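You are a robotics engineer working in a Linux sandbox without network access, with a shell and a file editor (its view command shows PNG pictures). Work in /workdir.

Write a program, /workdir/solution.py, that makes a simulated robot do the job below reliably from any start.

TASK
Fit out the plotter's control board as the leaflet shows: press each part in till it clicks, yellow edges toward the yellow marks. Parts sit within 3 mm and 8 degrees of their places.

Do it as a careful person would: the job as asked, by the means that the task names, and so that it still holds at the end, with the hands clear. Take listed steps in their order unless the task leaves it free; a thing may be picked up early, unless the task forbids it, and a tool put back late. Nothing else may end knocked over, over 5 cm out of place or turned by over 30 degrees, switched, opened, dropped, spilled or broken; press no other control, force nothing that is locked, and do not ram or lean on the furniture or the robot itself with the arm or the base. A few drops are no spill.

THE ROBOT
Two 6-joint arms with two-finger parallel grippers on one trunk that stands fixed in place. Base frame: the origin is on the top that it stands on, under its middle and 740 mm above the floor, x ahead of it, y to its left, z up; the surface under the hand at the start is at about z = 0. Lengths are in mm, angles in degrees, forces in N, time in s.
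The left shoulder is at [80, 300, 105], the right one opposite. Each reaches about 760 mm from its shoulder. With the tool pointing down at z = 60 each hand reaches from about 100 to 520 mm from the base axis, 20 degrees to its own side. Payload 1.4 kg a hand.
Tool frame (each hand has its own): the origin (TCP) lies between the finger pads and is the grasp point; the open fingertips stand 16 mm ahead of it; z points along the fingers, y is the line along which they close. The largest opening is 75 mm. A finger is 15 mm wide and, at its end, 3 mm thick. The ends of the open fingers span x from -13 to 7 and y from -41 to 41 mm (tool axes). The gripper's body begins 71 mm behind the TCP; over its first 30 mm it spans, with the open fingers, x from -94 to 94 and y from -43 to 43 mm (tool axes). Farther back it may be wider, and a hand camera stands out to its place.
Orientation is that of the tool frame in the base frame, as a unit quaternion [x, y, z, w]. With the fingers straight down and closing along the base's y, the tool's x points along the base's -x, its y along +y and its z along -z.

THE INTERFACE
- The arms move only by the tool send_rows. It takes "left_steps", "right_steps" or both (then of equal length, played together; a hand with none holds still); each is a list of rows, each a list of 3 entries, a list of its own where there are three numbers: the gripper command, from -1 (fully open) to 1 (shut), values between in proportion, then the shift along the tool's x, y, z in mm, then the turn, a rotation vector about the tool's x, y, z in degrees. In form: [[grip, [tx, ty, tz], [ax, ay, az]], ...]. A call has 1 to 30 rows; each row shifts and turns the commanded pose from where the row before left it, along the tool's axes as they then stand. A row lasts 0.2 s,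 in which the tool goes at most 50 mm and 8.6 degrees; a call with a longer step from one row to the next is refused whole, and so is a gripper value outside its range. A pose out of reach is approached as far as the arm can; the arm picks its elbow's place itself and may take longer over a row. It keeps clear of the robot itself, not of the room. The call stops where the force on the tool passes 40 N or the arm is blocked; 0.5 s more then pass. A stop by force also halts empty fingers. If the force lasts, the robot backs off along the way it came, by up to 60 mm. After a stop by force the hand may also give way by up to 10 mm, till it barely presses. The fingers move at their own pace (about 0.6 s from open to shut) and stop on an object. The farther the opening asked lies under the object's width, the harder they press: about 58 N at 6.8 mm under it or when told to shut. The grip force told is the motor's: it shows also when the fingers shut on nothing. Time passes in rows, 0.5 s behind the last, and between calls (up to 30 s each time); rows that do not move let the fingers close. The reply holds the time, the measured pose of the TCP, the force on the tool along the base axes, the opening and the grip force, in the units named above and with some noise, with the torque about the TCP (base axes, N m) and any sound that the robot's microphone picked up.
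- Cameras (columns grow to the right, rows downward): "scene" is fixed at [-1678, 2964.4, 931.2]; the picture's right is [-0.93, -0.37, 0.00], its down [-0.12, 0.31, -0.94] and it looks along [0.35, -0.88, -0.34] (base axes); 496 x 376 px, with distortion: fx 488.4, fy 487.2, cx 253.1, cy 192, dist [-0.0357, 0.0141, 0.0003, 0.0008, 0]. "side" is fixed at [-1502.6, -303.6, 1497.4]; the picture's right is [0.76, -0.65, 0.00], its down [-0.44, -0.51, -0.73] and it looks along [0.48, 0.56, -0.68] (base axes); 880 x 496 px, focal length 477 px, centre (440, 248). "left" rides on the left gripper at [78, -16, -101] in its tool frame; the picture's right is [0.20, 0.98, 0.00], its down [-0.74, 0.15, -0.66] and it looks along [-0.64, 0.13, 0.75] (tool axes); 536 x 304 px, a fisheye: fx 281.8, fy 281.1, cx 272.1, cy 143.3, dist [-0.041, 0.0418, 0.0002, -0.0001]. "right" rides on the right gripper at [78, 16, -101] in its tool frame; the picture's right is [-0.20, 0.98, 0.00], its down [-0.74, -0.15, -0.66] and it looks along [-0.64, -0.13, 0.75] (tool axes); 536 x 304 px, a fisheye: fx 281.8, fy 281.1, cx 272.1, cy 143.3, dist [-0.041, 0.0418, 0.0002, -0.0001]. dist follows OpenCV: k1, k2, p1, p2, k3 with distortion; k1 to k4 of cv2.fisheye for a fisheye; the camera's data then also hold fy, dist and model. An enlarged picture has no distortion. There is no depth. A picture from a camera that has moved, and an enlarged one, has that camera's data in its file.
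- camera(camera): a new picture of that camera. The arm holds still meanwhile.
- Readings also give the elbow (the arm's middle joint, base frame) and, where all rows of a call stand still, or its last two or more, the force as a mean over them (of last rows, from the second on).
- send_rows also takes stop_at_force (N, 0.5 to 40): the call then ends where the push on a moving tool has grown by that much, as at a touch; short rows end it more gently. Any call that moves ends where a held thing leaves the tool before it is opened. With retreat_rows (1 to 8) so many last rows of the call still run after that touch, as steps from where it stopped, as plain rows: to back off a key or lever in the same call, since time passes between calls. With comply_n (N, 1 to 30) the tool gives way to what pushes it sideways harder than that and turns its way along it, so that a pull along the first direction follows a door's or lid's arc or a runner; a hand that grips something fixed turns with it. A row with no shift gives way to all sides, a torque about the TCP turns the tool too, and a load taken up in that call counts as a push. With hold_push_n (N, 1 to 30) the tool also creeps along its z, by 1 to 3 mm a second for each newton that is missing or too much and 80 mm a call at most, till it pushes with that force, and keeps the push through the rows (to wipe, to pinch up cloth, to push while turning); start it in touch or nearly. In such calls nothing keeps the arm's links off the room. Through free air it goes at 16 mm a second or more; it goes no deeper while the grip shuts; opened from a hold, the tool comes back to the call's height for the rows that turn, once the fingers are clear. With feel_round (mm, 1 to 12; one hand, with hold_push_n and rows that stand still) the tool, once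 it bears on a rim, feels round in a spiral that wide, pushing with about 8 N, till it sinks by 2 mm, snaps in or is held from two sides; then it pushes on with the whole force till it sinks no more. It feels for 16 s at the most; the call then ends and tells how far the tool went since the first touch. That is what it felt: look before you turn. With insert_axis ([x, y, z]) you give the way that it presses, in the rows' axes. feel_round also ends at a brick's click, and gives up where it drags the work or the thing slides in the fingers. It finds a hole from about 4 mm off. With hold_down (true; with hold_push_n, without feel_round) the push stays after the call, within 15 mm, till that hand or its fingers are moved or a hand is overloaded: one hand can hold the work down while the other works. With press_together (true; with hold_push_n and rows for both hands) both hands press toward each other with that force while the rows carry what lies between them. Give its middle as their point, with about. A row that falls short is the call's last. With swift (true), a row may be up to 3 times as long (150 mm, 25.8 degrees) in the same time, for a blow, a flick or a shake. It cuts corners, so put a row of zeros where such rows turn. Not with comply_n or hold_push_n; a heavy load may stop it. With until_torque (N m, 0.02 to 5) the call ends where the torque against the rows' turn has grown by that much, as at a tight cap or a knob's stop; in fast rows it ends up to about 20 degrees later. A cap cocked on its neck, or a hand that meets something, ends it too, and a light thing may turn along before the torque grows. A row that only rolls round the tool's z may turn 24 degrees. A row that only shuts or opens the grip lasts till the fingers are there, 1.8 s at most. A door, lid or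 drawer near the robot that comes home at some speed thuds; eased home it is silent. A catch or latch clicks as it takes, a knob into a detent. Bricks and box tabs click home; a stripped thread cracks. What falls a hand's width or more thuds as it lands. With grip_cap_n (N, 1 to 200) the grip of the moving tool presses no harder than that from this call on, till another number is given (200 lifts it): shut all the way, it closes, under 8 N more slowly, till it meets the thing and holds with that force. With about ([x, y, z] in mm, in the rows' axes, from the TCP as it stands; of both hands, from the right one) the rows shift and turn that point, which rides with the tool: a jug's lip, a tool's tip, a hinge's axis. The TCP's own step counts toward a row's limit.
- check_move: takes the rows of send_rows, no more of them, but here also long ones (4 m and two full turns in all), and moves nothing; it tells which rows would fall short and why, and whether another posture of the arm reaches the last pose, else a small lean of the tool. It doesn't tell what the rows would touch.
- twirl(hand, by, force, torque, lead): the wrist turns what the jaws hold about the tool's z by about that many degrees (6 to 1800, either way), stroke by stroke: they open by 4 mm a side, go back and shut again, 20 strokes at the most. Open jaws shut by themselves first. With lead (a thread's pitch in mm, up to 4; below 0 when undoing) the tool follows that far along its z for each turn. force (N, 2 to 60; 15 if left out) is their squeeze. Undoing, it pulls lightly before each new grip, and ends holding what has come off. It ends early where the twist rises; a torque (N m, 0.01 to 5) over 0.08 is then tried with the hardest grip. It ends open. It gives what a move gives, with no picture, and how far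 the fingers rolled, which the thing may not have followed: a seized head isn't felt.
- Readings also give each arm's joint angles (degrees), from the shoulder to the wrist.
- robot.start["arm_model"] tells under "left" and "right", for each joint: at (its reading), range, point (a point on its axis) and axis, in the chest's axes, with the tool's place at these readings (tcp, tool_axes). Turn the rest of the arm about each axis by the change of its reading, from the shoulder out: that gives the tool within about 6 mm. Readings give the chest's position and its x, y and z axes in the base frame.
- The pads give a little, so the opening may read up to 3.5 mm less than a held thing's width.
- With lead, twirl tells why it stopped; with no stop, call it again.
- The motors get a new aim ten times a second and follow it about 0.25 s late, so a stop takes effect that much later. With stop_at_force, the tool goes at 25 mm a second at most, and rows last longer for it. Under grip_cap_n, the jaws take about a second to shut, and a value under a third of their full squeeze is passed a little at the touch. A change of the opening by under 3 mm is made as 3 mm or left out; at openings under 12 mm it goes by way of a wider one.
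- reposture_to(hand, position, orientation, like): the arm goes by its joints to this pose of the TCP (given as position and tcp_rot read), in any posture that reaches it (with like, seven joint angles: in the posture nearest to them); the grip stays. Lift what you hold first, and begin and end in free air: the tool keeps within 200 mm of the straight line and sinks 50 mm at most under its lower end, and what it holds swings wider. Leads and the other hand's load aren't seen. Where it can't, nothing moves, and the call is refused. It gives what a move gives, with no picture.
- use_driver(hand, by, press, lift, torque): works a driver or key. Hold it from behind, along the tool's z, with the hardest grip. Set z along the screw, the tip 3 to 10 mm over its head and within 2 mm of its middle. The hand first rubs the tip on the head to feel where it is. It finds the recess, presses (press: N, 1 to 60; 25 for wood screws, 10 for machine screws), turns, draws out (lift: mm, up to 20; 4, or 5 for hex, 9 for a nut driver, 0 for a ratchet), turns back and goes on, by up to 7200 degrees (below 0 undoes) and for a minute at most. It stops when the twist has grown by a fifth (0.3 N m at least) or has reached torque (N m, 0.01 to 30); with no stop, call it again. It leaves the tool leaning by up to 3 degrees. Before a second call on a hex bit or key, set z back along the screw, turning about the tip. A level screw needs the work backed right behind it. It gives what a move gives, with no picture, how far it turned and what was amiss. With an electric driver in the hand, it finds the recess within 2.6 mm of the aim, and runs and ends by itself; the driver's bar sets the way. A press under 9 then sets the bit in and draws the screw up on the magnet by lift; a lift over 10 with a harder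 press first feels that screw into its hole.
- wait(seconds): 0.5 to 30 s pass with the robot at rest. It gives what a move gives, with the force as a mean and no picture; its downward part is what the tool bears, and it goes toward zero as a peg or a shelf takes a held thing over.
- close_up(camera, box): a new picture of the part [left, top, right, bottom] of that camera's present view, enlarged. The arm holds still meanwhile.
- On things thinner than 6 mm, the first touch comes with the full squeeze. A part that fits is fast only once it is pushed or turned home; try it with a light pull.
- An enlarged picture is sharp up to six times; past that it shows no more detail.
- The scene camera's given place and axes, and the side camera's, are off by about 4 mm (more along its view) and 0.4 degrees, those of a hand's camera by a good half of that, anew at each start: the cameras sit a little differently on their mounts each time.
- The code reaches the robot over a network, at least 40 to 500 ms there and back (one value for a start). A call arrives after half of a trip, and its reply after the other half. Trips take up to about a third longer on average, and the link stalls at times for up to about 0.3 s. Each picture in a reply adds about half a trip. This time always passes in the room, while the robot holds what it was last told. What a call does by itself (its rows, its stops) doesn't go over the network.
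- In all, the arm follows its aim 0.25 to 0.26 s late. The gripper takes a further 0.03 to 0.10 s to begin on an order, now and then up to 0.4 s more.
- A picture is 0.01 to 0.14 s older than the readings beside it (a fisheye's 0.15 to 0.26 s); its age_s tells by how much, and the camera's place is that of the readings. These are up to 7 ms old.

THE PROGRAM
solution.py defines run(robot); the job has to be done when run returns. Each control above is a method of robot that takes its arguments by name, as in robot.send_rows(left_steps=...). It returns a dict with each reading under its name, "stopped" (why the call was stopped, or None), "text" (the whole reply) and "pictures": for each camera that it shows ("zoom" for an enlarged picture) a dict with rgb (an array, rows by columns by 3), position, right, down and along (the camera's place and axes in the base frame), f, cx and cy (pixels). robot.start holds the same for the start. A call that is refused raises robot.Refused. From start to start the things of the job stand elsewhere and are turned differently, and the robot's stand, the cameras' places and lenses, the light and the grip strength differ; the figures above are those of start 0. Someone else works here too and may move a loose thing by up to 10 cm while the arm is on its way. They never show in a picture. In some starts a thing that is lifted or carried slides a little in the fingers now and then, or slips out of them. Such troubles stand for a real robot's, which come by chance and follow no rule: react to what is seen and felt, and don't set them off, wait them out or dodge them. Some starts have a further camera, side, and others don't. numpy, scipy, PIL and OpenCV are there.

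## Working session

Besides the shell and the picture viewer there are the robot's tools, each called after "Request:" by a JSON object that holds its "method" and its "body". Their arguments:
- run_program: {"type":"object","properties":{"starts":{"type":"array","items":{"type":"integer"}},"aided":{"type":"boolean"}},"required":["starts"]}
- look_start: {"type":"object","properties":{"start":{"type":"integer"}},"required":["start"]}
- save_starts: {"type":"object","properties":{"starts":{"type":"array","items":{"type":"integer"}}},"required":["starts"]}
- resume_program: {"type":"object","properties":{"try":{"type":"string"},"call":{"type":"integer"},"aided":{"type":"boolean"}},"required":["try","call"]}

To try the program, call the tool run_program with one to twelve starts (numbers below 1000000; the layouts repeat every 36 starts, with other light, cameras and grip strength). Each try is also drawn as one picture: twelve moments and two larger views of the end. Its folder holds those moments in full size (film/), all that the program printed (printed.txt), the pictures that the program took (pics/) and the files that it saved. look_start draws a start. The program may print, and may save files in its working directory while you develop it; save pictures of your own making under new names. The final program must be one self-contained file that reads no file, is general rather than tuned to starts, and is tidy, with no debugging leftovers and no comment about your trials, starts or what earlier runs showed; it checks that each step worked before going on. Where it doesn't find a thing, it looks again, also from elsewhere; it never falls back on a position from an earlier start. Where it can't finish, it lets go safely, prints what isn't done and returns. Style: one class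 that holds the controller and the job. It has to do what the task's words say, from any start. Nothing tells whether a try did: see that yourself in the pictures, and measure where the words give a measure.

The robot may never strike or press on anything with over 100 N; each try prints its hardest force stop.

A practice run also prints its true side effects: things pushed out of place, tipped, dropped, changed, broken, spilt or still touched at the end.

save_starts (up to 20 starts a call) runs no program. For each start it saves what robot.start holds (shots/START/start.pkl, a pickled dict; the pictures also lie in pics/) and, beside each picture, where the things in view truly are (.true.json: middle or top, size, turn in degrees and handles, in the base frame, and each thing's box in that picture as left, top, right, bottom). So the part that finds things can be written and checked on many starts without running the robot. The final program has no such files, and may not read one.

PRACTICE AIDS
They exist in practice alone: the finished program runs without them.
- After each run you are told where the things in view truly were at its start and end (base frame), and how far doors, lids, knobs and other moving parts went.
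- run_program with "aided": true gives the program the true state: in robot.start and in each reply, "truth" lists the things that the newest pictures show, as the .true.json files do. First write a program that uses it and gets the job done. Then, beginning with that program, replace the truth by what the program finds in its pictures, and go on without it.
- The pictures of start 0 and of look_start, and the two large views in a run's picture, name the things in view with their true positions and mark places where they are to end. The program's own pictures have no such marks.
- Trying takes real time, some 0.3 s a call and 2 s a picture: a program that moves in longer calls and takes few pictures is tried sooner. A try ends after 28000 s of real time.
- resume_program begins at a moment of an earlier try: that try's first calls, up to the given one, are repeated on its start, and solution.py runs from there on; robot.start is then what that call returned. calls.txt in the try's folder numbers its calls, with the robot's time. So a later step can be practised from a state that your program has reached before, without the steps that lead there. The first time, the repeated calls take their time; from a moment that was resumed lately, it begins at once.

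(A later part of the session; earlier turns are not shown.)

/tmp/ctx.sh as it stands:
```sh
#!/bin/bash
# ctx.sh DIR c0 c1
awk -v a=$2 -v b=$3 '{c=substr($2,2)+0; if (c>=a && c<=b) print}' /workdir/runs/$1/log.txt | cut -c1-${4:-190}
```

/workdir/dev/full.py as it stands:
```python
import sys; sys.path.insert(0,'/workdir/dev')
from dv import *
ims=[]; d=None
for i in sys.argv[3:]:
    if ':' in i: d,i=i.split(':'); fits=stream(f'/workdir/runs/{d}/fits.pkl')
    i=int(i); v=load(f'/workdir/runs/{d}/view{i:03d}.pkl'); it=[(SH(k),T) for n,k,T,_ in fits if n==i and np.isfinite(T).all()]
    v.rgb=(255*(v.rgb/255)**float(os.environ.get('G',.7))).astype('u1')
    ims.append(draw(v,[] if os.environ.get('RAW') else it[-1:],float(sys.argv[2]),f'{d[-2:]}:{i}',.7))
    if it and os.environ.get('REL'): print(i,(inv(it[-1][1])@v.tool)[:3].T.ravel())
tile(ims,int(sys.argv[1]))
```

```bash
cd /workdir; grep "examine.*stepper\|study.*stepper" runs/042_start19/log.txt | head -50 | cut -c1-170; echo; /tmp/ctx.sh 042_start9 150 362 190 | grep -v "overlook\|STEP" | cut -c1-190
```

```text
[135 c72 v32] examine [458. 354.  12.] ['stepper'] best 0.97 stepper [454 355  17] up[ 0.4 -0.  -0.9] low 2.6 y0.0 | d[10  3  4] tilt 180 yaw -28.0
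[140 c74 v33]   study ok stepper [454 353  14] up[ 0. -0. -1.] low 1.8 y1.0 | d[10  1  1] tilt 180 yaw -28.0
[171 c87 v38] examine [242. 381.  22.] ['stepper'] best 0.24 NONE d[-31 143  -1] tilt 0 yaw 133.0
[182 c92 v40] examine [284. -72.  22.] ['stepper'] best 0.31 NONE d[  60 -276   -1] tilt 0 yaw 48.0
[251 c119 v51] examine [305. -78.  22.] ['stepper'] best 0.44 NONE d[  81 -282   -1] tilt 0 yaw 48.0
[260 c122 v52] examine [239. 432.  22.] ['stepper'] best 0.20 NONE d[-34 194  -1] tilt 0 yaw 133.0
[274 c127 v54] examine [317. -42.  22.] ['stepper'] best 0.51 NONE d[  93 -246   -1] tilt 0 yaw 48.0
[279 c129 v55] examine [287. -51.  22.] ['stepper'] best 0.43 NONE d[  63 -255   -1] tilt 0 yaw 48.0
[289 c132 v56] examine [284. -72.  22.] ['stepper'] best 0.39 NONE d[  60 -276   -1] tilt 0 yaw 48.0
[295 c134 v57] examine [305. 483.  22.] ['stepper'] best 0.38 NONE d[-139  131    9] tilt 180 yaw -28.0
[295 c135 v58] examine [248. 483.  22.] ['stepper'] best 0.44 NONE d[-196  131    9] tilt 180 yaw -28.0
[301 c137 v59] examine [230. 513.  22.] ['stepper'] best 0.36 NONE d[-214  161    9] tilt 180 yaw -28.0
[314 c144 v61] examine [ 281. -162.   22.] ['stepper'] best 0.35 NONE d[  57 -366   -1] tilt 0 yaw 48.0
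[318 c146 v62] examine [ 335. -171.   22.] ['stepper'] best 0.37 NONE d[ 111 -375   -1] tilt 0 yaw 48.0
[325 c149 v63] examine [299. 378.  22.] ['stepper'] best 0.20 NONE d[ 26 140  -1] tilt 0 yaw 133.0
[330 c152 v64] examine [ 338. -195.   22.] ['stepper'] best 0.61 NONE d[ 114 -399   -1] tilt 0 yaw 48.0
[330 c153 v65] examine [305. -75.  22.] ['stepper'] best 0.50 NONE d[  81 -279   -1] tilt 0 yaw 48.0
[350 c162 v68] examine [320. -39.  22.] ['stepper'] best 0.28 NONE d[  96 -243   -1] tilt 0 yaw 48.0
[477 c234 v91] examine [245. 435.  22.] ['stepper'] best 0.34 NONE d[-28 197  -1] tilt 0 yaw 133.0
[490 c239 v93] examine [248. 387.  22.] ['stepper'] best 0.48 NONE d[-25 149  -1] tilt 0 yaw 133.0
[494 c241 v94] examine [305. 483.  22.] ['stepper'] best 0.31 NONE d[-139  131    9] tilt 180 yaw -28.0
[502 c245 v96] examine [308. 381.  22.] ['stepper'] best 0.46 NONE d[-136   29    9] tilt 180 yaw -28.0
[517 c250 v98] examine [ 350. -192.   22.] ['stepper'] best 0.45 NONE d[ 126 -396   -1] tilt 0 yaw 48.0
[522 c252 v99] examine [281. -51.  22.] ['stepper'] best 0.34 NONE d[  57 -255   -1] tilt 0 yaw 48.0
[526 c254 v100] examine [ 281. -162.   22.] ['stepper'] best 0.51 NONE d[  57 -366   -1] tilt 0 yaw 48.0
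[532 c257 v101] examine [251. 387.  22.] ['stepper'] best 0.36 NONE d[-22 149  -1] tilt 0 yaw 133.0
[536 c259 v102] examine [251. 435.  22.] ['stepper'] best 0.46 NONE d[-22 197  -1] tilt 0 yaw 133.0
[543 c262 v103] examine [ 341. -174.   22.] ['stepper'] best 0.44 NONE d[ 117 -378   -1] tilt 0 yaw 48.0
[554 c267 v105] examine [308. 483.  22.] ['stepper'] best 0.43 NONE d[-136  131    9] tilt 180 yaw -28.0
[557 c269 v106] examine [248. 480.  22.] ['stepper'] best 0.37 NONE d[-196  128    9] tilt 180 yaw -28.0
[565 c272 v107] examine [281. -54.  22.] ['stepper'] best 0.67 stepper [283 -59  24] up[ 0.7 -0.2 -0.7] low 9.6 y1.0 | d[  59 -263    1] tilt 0 yaw 48.0
[579 c278 v110]   study FAILED stepper [283 -59  24] up[ 0.7 -0.2 -0.7] low 9.6 y1.0 | d[  59 -263    1] tilt 0 yaw 48.0
[586 c282 v112] examine [344. -63.  22.] ['stepper'] best 0.43 NONE d[ 120 -267   -1] tilt 0 yaw 48.0
[590 c284 v113] examine [ 284. -108.   22.] ['stepper'] best 0.44 NONE d[  60 -312   -1] tilt 0 yaw 48.0
[600 c287 v114] examine [305. 381.  22.] ['stepper'] best 0.33 NONE d[-139   29    9] tilt 180 yaw -28.0
[607 c290 v115] examine [ 281. -162.   22.] ['stepper'] best 0.30 NONE d[  57 -366   -1] tilt 0 yaw 48.0
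[620 c295 v117] examine [248. 480.  22.] ['stepper'] best 0.35 NONE d[-196  128    9] tilt 180 yaw -28.0
[806 c429 v142] examine [281. 447.  22.] ['stepper'] best 0.30 NONE d[-163   95    9] tilt 179 yaw -28.0
[823 c437 v146] examine [218. 507.  22.] ['stepper'] best 0.44 NONE d[-226  155    9] tilt 179 yaw -28.0
[829 c439 v147] examine [419. 159.  12.] ['stepper'] best 1.08 stepper [421 153  12] up[ 0. -0.  1.] low -0.4 y1.0 | d[ 9  0 -1] tilt 0 yaw -103.0
[833 c441 v148] examine [296. 432.  22.] ['stepper'] best 0.46 NONE d[-148   80    9] tilt 179 yaw -28.0
[844 c444 v149]   study ok stepper [421 154  14] up[-0. -0.  1.] low 1.5 y2.5 | d[ 8  1 -3] tilt 1 yaw -103.0
[856 c449 v151] examine [218. 483.  22.] ['stepper'] best 0.31 NONE d[-55 245  -1] tilt 0 yaw 133.0
[866 c453 v153] examine [260. 510.  22.] ['stepper'] best 0.54 NONE d[-184  158    9] tilt 179 yaw -28.0
[872 c455 v154] examine [281. 447.  22.] ['stepper'] best 0.49 NONE d[-163   95    9] tilt 179 yaw -28.0
[876 c457 v155] examine [239. 438.  22.] ['stepper'] best 0.46 NONE d[-34 200  -1] tilt 0 yaw 133.0
[876 c458 v156] examine [266. 372.  22.] ['stepper'] best 0.25 NONE d[ -7 134  -1] tilt 0 yaw 133.0
[892 c464 v158] examine [266. 462.  22.] ['stepper'] best 0.51 NONE d[-178  110    9] tilt 179 yaw -28.0
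[892 c465 v159] examine [299. 411.  22.] ['stepper'] best 0.42 NONE d[-145   59    9] tilt 179 yaw -28.0
[892 c466 v160] examine [218. 507.  22.] ['stepper'] best 0.77 NONE d[-226  155    9] tilt 179 yaw -28.0

[283 c151 v62]   >> heard: snap
[285 c151 v62]     bear [ -0.  -0. -22.] [-1.3  0.8 -5.2] [-1.2, 1.9, 18.9]
[290 c157 v63]   confirm 0 True fit 0.85 col 0.65 yel 128 sh 0.97 n372 d[-5  1  0] tilt 1 yaw -90.0
[290 c157 v63]   shove display [ 537 -282   28] up[-0.4  0.8 -0.4] low 7.8 y2.5 | d[33 26 20] tilt 0 yaw 10.0
[307 c162 v63]     pokes right 18
[311 c164 v64]     track fit 0.58 col -0.13 yel -92 sh 1.00 n431 [ 0.  0.  0. -0. -0. -0.]
[331 c179 v64] search (array([ 541.6, -313.1,   27.9]),)
[356 c195 v72] examine [ 50. -15.  12.] ['display'] best 0.00 NONE d[-454  293    4] tilt 0 yaw 10.0
[371 c200 v74] examine [ 50. -15.  12.] ['display'] best 0.63 NONE d[-454  293    4] tilt 0 yaw 10.0
[382 c205 v76] examine [ 344. -243.   30.] ['display'] best 0.52 NONE d[-160   65   22] tilt 0 yaw 10.0
[387 c207 v77] examine [ 524. -309.   12.] ['display'] best 0.94 display [ 535 -293   21] up[-0.6  0.4 -0.7] low 0.0 y1.0 | d[31 15 13] tilt 0 yaw 10.0
[391 c209 v78]   study ok display [ 538 -279   19] up[-0.3  0.7 -0.6] low 0.4 y2.5 | d[34 29 11] tilt 0 yaw 10.0
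[391 c209 v78] searched; missing {} holders [0, 1]
[391 c209 v78]   take right display [ 538 -279   19] up[-0.3  0.7 -0.6] low 0.4 y2.5 | d[34 29 11] tilt 0 yaw 10.0 w 38.3 cost 138 down -0.73
[398 c212 v79]     track fit 0.54 col -0.11 yel -94 sh 1.00 n253 [ 0.  0.  0. -0.  0.  0.]
[398 c212 v79]   SETBACK Setback('the part is not where it was') ['fetch', 'take', 'track']
[398 c212 v79] search (array([ 538.3, -279.2,   18.6]),)
[424 c228 v87] examine [ 524. -309.   12.] ['display'] best 0.67 NONE d[20 -1  4] tilt 0 yaw 10.0
[449 c236 v90] examine [ 170. -489.   12.] ['display'] best -0.11 NONE d[-334 -181    4] tilt 0 yaw 10.0
[457 c240 v92] examine [ 524. -309.   12.] ['display'] best 0.92 display [ 525 -296   17] up[-0.1  0.7  0.7] low 1.9 y1.0 | d[21 12  9] tilt 0 yaw 10.0
[470 c246 v95]   study ok display [ 545 -274   14] up[-0.8  0.5 -0.3] low -9.4 y2.5 | d[41 34  6] tilt 0 yaw 10.0
[470 c246 v95] searched; missing {} holders [0, 1]
[470 c246 v95]   shove display [ 545 -274   14] up[-0.8  0.5 -0.3] low -9.4 y2.5 | d[41 34  6] tilt 0 yaw 10.0
[482 c249 v95]   SETBACK Setback('the display is out of reach') ['fetch', 'shove']
[482 c249 v95]   shove display [ 545 -274   14] up[-0.8  0.5 -0.3] low -9.4 y2.5 | d[41 34  6] tilt 0 yaw 10.0
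[488 c251 v95]   SETBACK Setback('the display is out of reach') ['fetch', 'shove']
[488 c251 v95]   take right display [ 545 -274   14] up[-0.8  0.5 -0.3] low -9.4 y2.5 | d[41 34  6] tilt 0 yaw 10.0 w 8.0 cost 100 down -0.92
[494 c254 v96]     track fit 0.57 col 0.75 yel 0 sh 1.00 n255 [ 0.6  1.3 -0.2 -0.   0.1  0.3]
[496 c256 v97]     track fit 0.66 col 0.36 yel 0 sh 1.00 n348 [-0.6  0.6 -0.9 -0.2 -2.4 -0.1]
[509 c266 v97]     clasp w 0.0/8.0 now 14.8 ov 8.9 err [-0.2  0.2 -0.1] sag [-0.1  0.   0.   0.   0.   0. ]
[509 c266 v97]   SETBACK Setback('the fingers did not shut on the part') ['fetch', 'take', 'clasp']
[509 c266 v97] search (array([ 545. , -272.2,   12.8]),)
[531 c277 v102] examine [ 290. -153.   30.] ['display'] best 0.28 NONE d[-214  155   22] tilt 0 yaw 10.0
[540 c281 v104] examine [ 53. -15.  12.] ['display'] best 0.00 NONE d[-451  293    4] tilt 0 yaw 10.0
[550 c285 v106] examine [ 269. -150.   30.] ['display'] best 0.75 NONE d[-235  158   22] tilt 0 yaw 10.0
[558 c289 v108] examine [ 296. -225.   30.] ['display'] best 0.43 NONE d[-208   83   22] tilt 0 yaw 10.0
[567 c292 v109] examine [ 290. -153.   30.] ['display'] best 0.98 NONE d[-214  155   22] tilt 0 yaw 10.0
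[567 c293 v110] examine [ 278. -216.   30.] ['display'] best 0.54 NONE d[-226   92   22] tilt 0 yaw 10.0
[573 c295 v111] examine [ 269. -150.   30.] ['display'] best 0.28 NONE d[-235  158   22] tilt 0 yaw 10.0
[586 c300 v113] examine [ 524. -309.   12.] ['display'] best 1.24 NONE d[20 -1  4] tilt 0 yaw 10.0
[594 c304 v115] examine [ 50. -15.  12.] ['display'] best 0.48 NONE d[-454  293    4] tilt 0 yaw 10.0
[599 c306 v116] examine [ 50. -36.  12.] ['display'] best 0.39 NONE d[-454  272    4] tilt 0 yaw 10.0
[602 c308 v117] examine [ 17. -57.  12.] ['display'] best 0.55 NONE d[-487  251    4] tilt 0 yaw 10.0
[607 c310 v118] examine [ 344. -231.   30.] ['display'] best 0.33 NONE d[-160   77   22] tilt 0 yaw 10.0
[616 c313 v119] examine [50.  6. 12.] ['display'] best 0.00 NONE d[-454  314    4] tilt 0 yaw 10.0
[622 c315 v120] examine [542.  66.  12.] ['display'] best 0.87 display [544  58  19] up[-0.4  0.5 -0.7] low -0.2 y1.0 | d[ 40 366  11] tilt 0 yaw 10.0
[642 c322 v123]   study ok display [549  61  10] up[ 0.3  1.  -0.1] low -9.4 y2.5 | d[ 45 369   2] tilt 0 yaw 10.0
[642 c322 v123] searched; missing {} holders [0, 1]
[642 c322 v123]   take left display [549  61  10] up[ 0.3  1.  -0.1] low -9.4 y2.5 | d[ 45 369   2] tilt 0 yaw 10.0 w 38.3 cost 103 down -0.78
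[656 c326 v124]     track fit 0.54 col 0.34 yel 0 sh 0.25 n168 [-2.6  0.4 -4.4 -4.3 -0.   1.3]
[659 c328 v125]     track fit 0.49 col -0.20 yel -75 sh 0.99 n448 [ 0.  0.  0.  0.  0. -0.]
[659 c328 v125]   SETBACK Setback('the part is not where it was') ['fetch', 'take', 'track']
[662 c329 v125] search (array([546.1,  61.3,   5.1]),)
[706 c350 v134] examine [ 524. -309.   12.] ['display'] best 0.92 display [ 530 -306   24] up[-0.1  0.7 -0.7] low 9.6 y1.0 | d[26  2 16] tilt 0 yaw 10.0
[716 c354 v136]   study ok display [ 551 -284   18] up[-0.2  1.  -0.2] low 0.3 y2.5 | d[47 24 10] tilt 0 yaw 10.0
[716 c354 v136] searched; missing {} holders [0, 1]
[716 c354 v136]   shove display [ 551 -284   18] up[-0.2  1.  -0.2] low 0.3 y2.5 | d[47 24 10] tilt 0 yaw 10.0
[731 c357 v136]   SETBACK Setback('the display is out of reach') ['fetch', 'shove']
[731 c357 v136]   shove display [ 551 -284   18] up[-0.2  1.  -0.2] low 0.3 y2.5 | d[47 24 10] tilt 0 yaw 10.0
[737 c359 v136]   SETBACK Setback('the display is out of reach') ['fetch', 'shove']
[737 c359 v136]   shove display [ 551 -284   18] up[-0.2  1.  -0.2] low 0.3 y2.5 | d[47 24 10] tilt 0 yaw 10.0
[743 c361 v136]   SETBACK Setback('the display is out of reach') ['fetch', 'shove']
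[743 c361 v136] GAVE UP 1
[743 c361 v136]   take left stepper [431  97  13] up[-0.  -0.1 -1. ] low -0.2 y1.4 | d[-3  2  0] tilt 180 yaw -121.0 w 15.4 cost 44 down -0.95
```

```bash
cd /workdir; python3 dev/full.py 3 1 042_start9:77 78 87 92 95 113; cp /tmp/a.png /tmp/b.png; grep "overlook" runs/042_start19/log.txt | head -8; grep "examine.*\[2[2-7].\. 2[0-5]" runs/042_start19/log.txt | cut -c1-170 | head; RAW=1 G=1 python3 dev/full.py 3 1 042_start19:$(grep "overlook" runs/042_start19/log.txt | head -9 | sed 's/.* v\([0-9]*\)\].*/\1/' | tr '\n' ' ')
```

```text
[155 c81 v36] overlook left [247. 351. 323.]
[164 c84 v37] overlook right [ 242. -355.  302.]
[179 c89 v39] overlook left [282.  85. 321.]
[196 c96 v41] overlook left [ 40. 634. 294.]
[234 c111 v48] overlook right [ 304. -288.  303.]
[241 c114 v49] overlook left [333. 304. 345.]
[249 c117 v50] overlook right [ 236. -206.  328.]
[267 c124 v53] overlook left [319. 462. 320.]
[7482 c2608 v914] examine [230. 213.  30.] ['stepper'] best 1.10 stepper [231 205  23] up[0. 0. 1.] low 10.8 y1.0 | d[7 1 0] tilt 0 yaw 48.0
```

View /tmp/b.png

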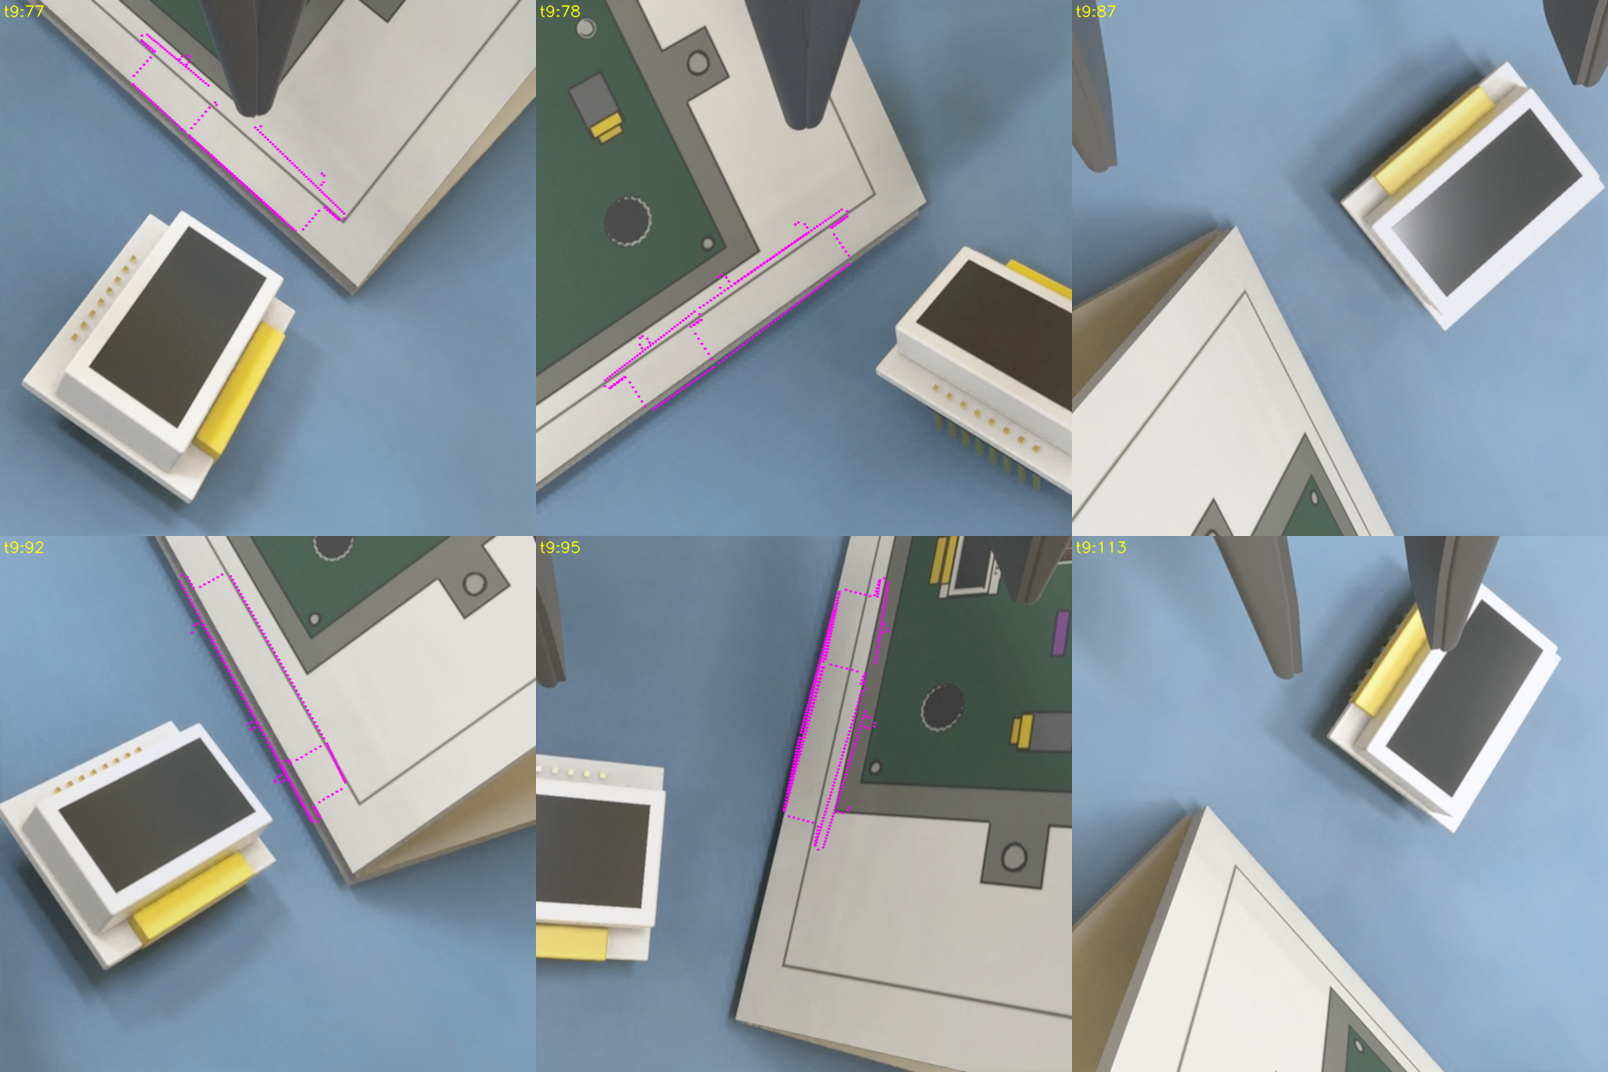

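View /tmp/a.png

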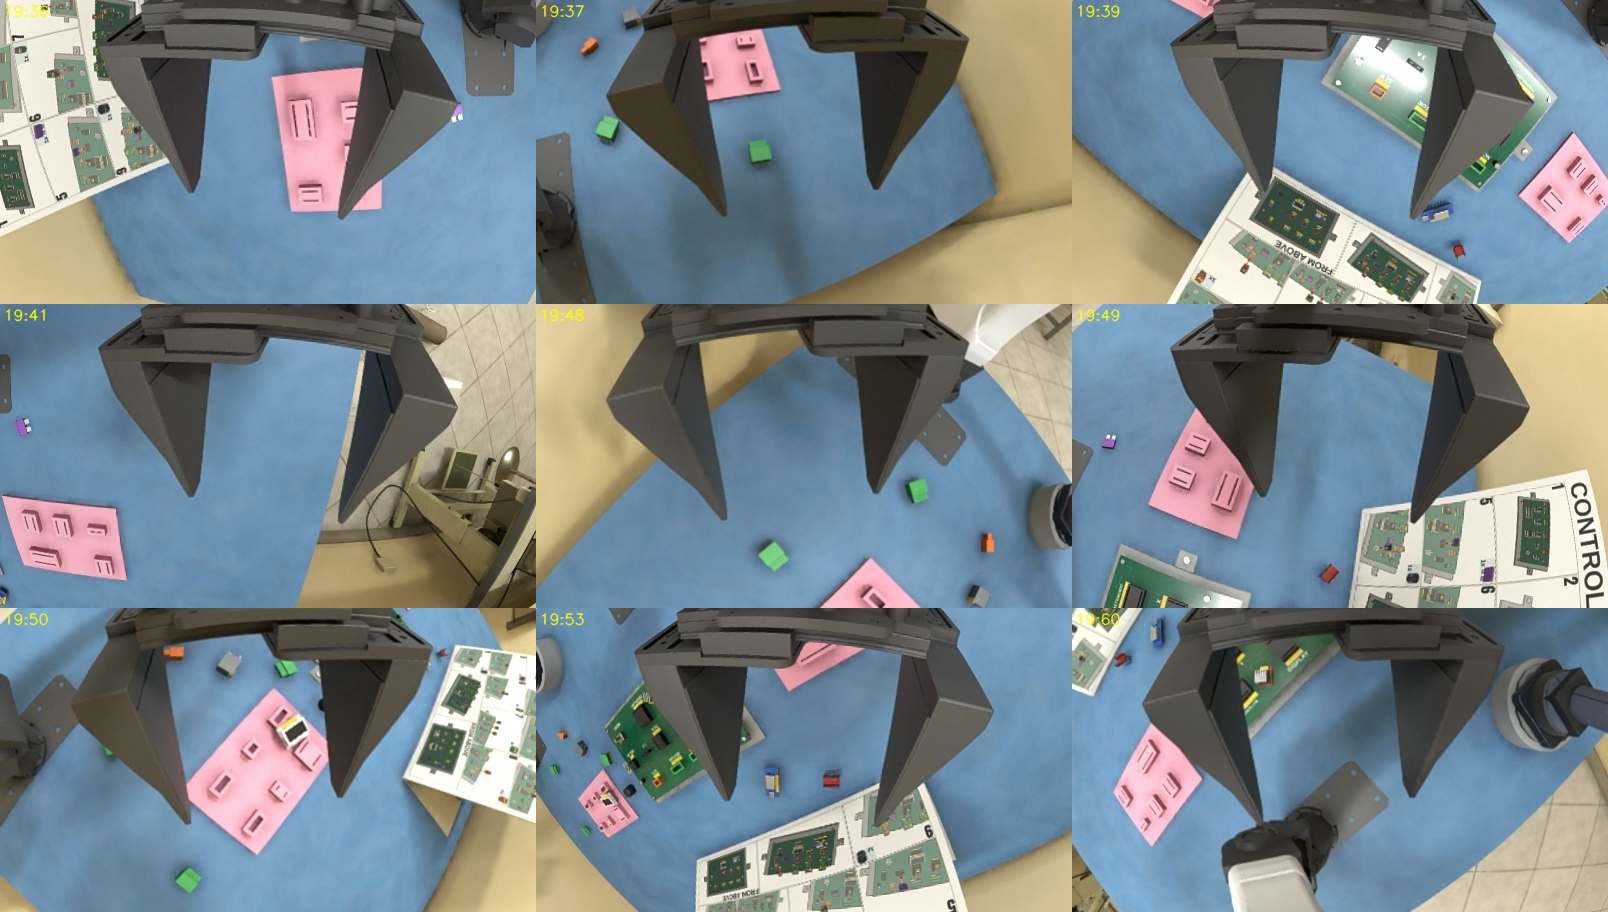

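```bash
cd /workdir; wc -l src/*.py; free -g
```

```text
   289 src/a_geom.py
   100 src/b_shape.py
     6 src/build.py
    37 src/c_view.py
   195 src/d_seeing.py
   155 src/e_things.py
   220 src/g_search.py
   112 src/h_grasp.py
    95 src/i_jam.py
   233 src/m_arm.py
   120 src/n_look.py
   196 src/o_survey.py
   290 src/p_parts.py
   111 src/p_stuck.py
   239 src/q_fit.py
     2 src/z_run.py
  2400 total
               total        used        free      shared  buff/cache   available
Mem:               3           0           3           0           0           3
Swap:              0           0           0
```

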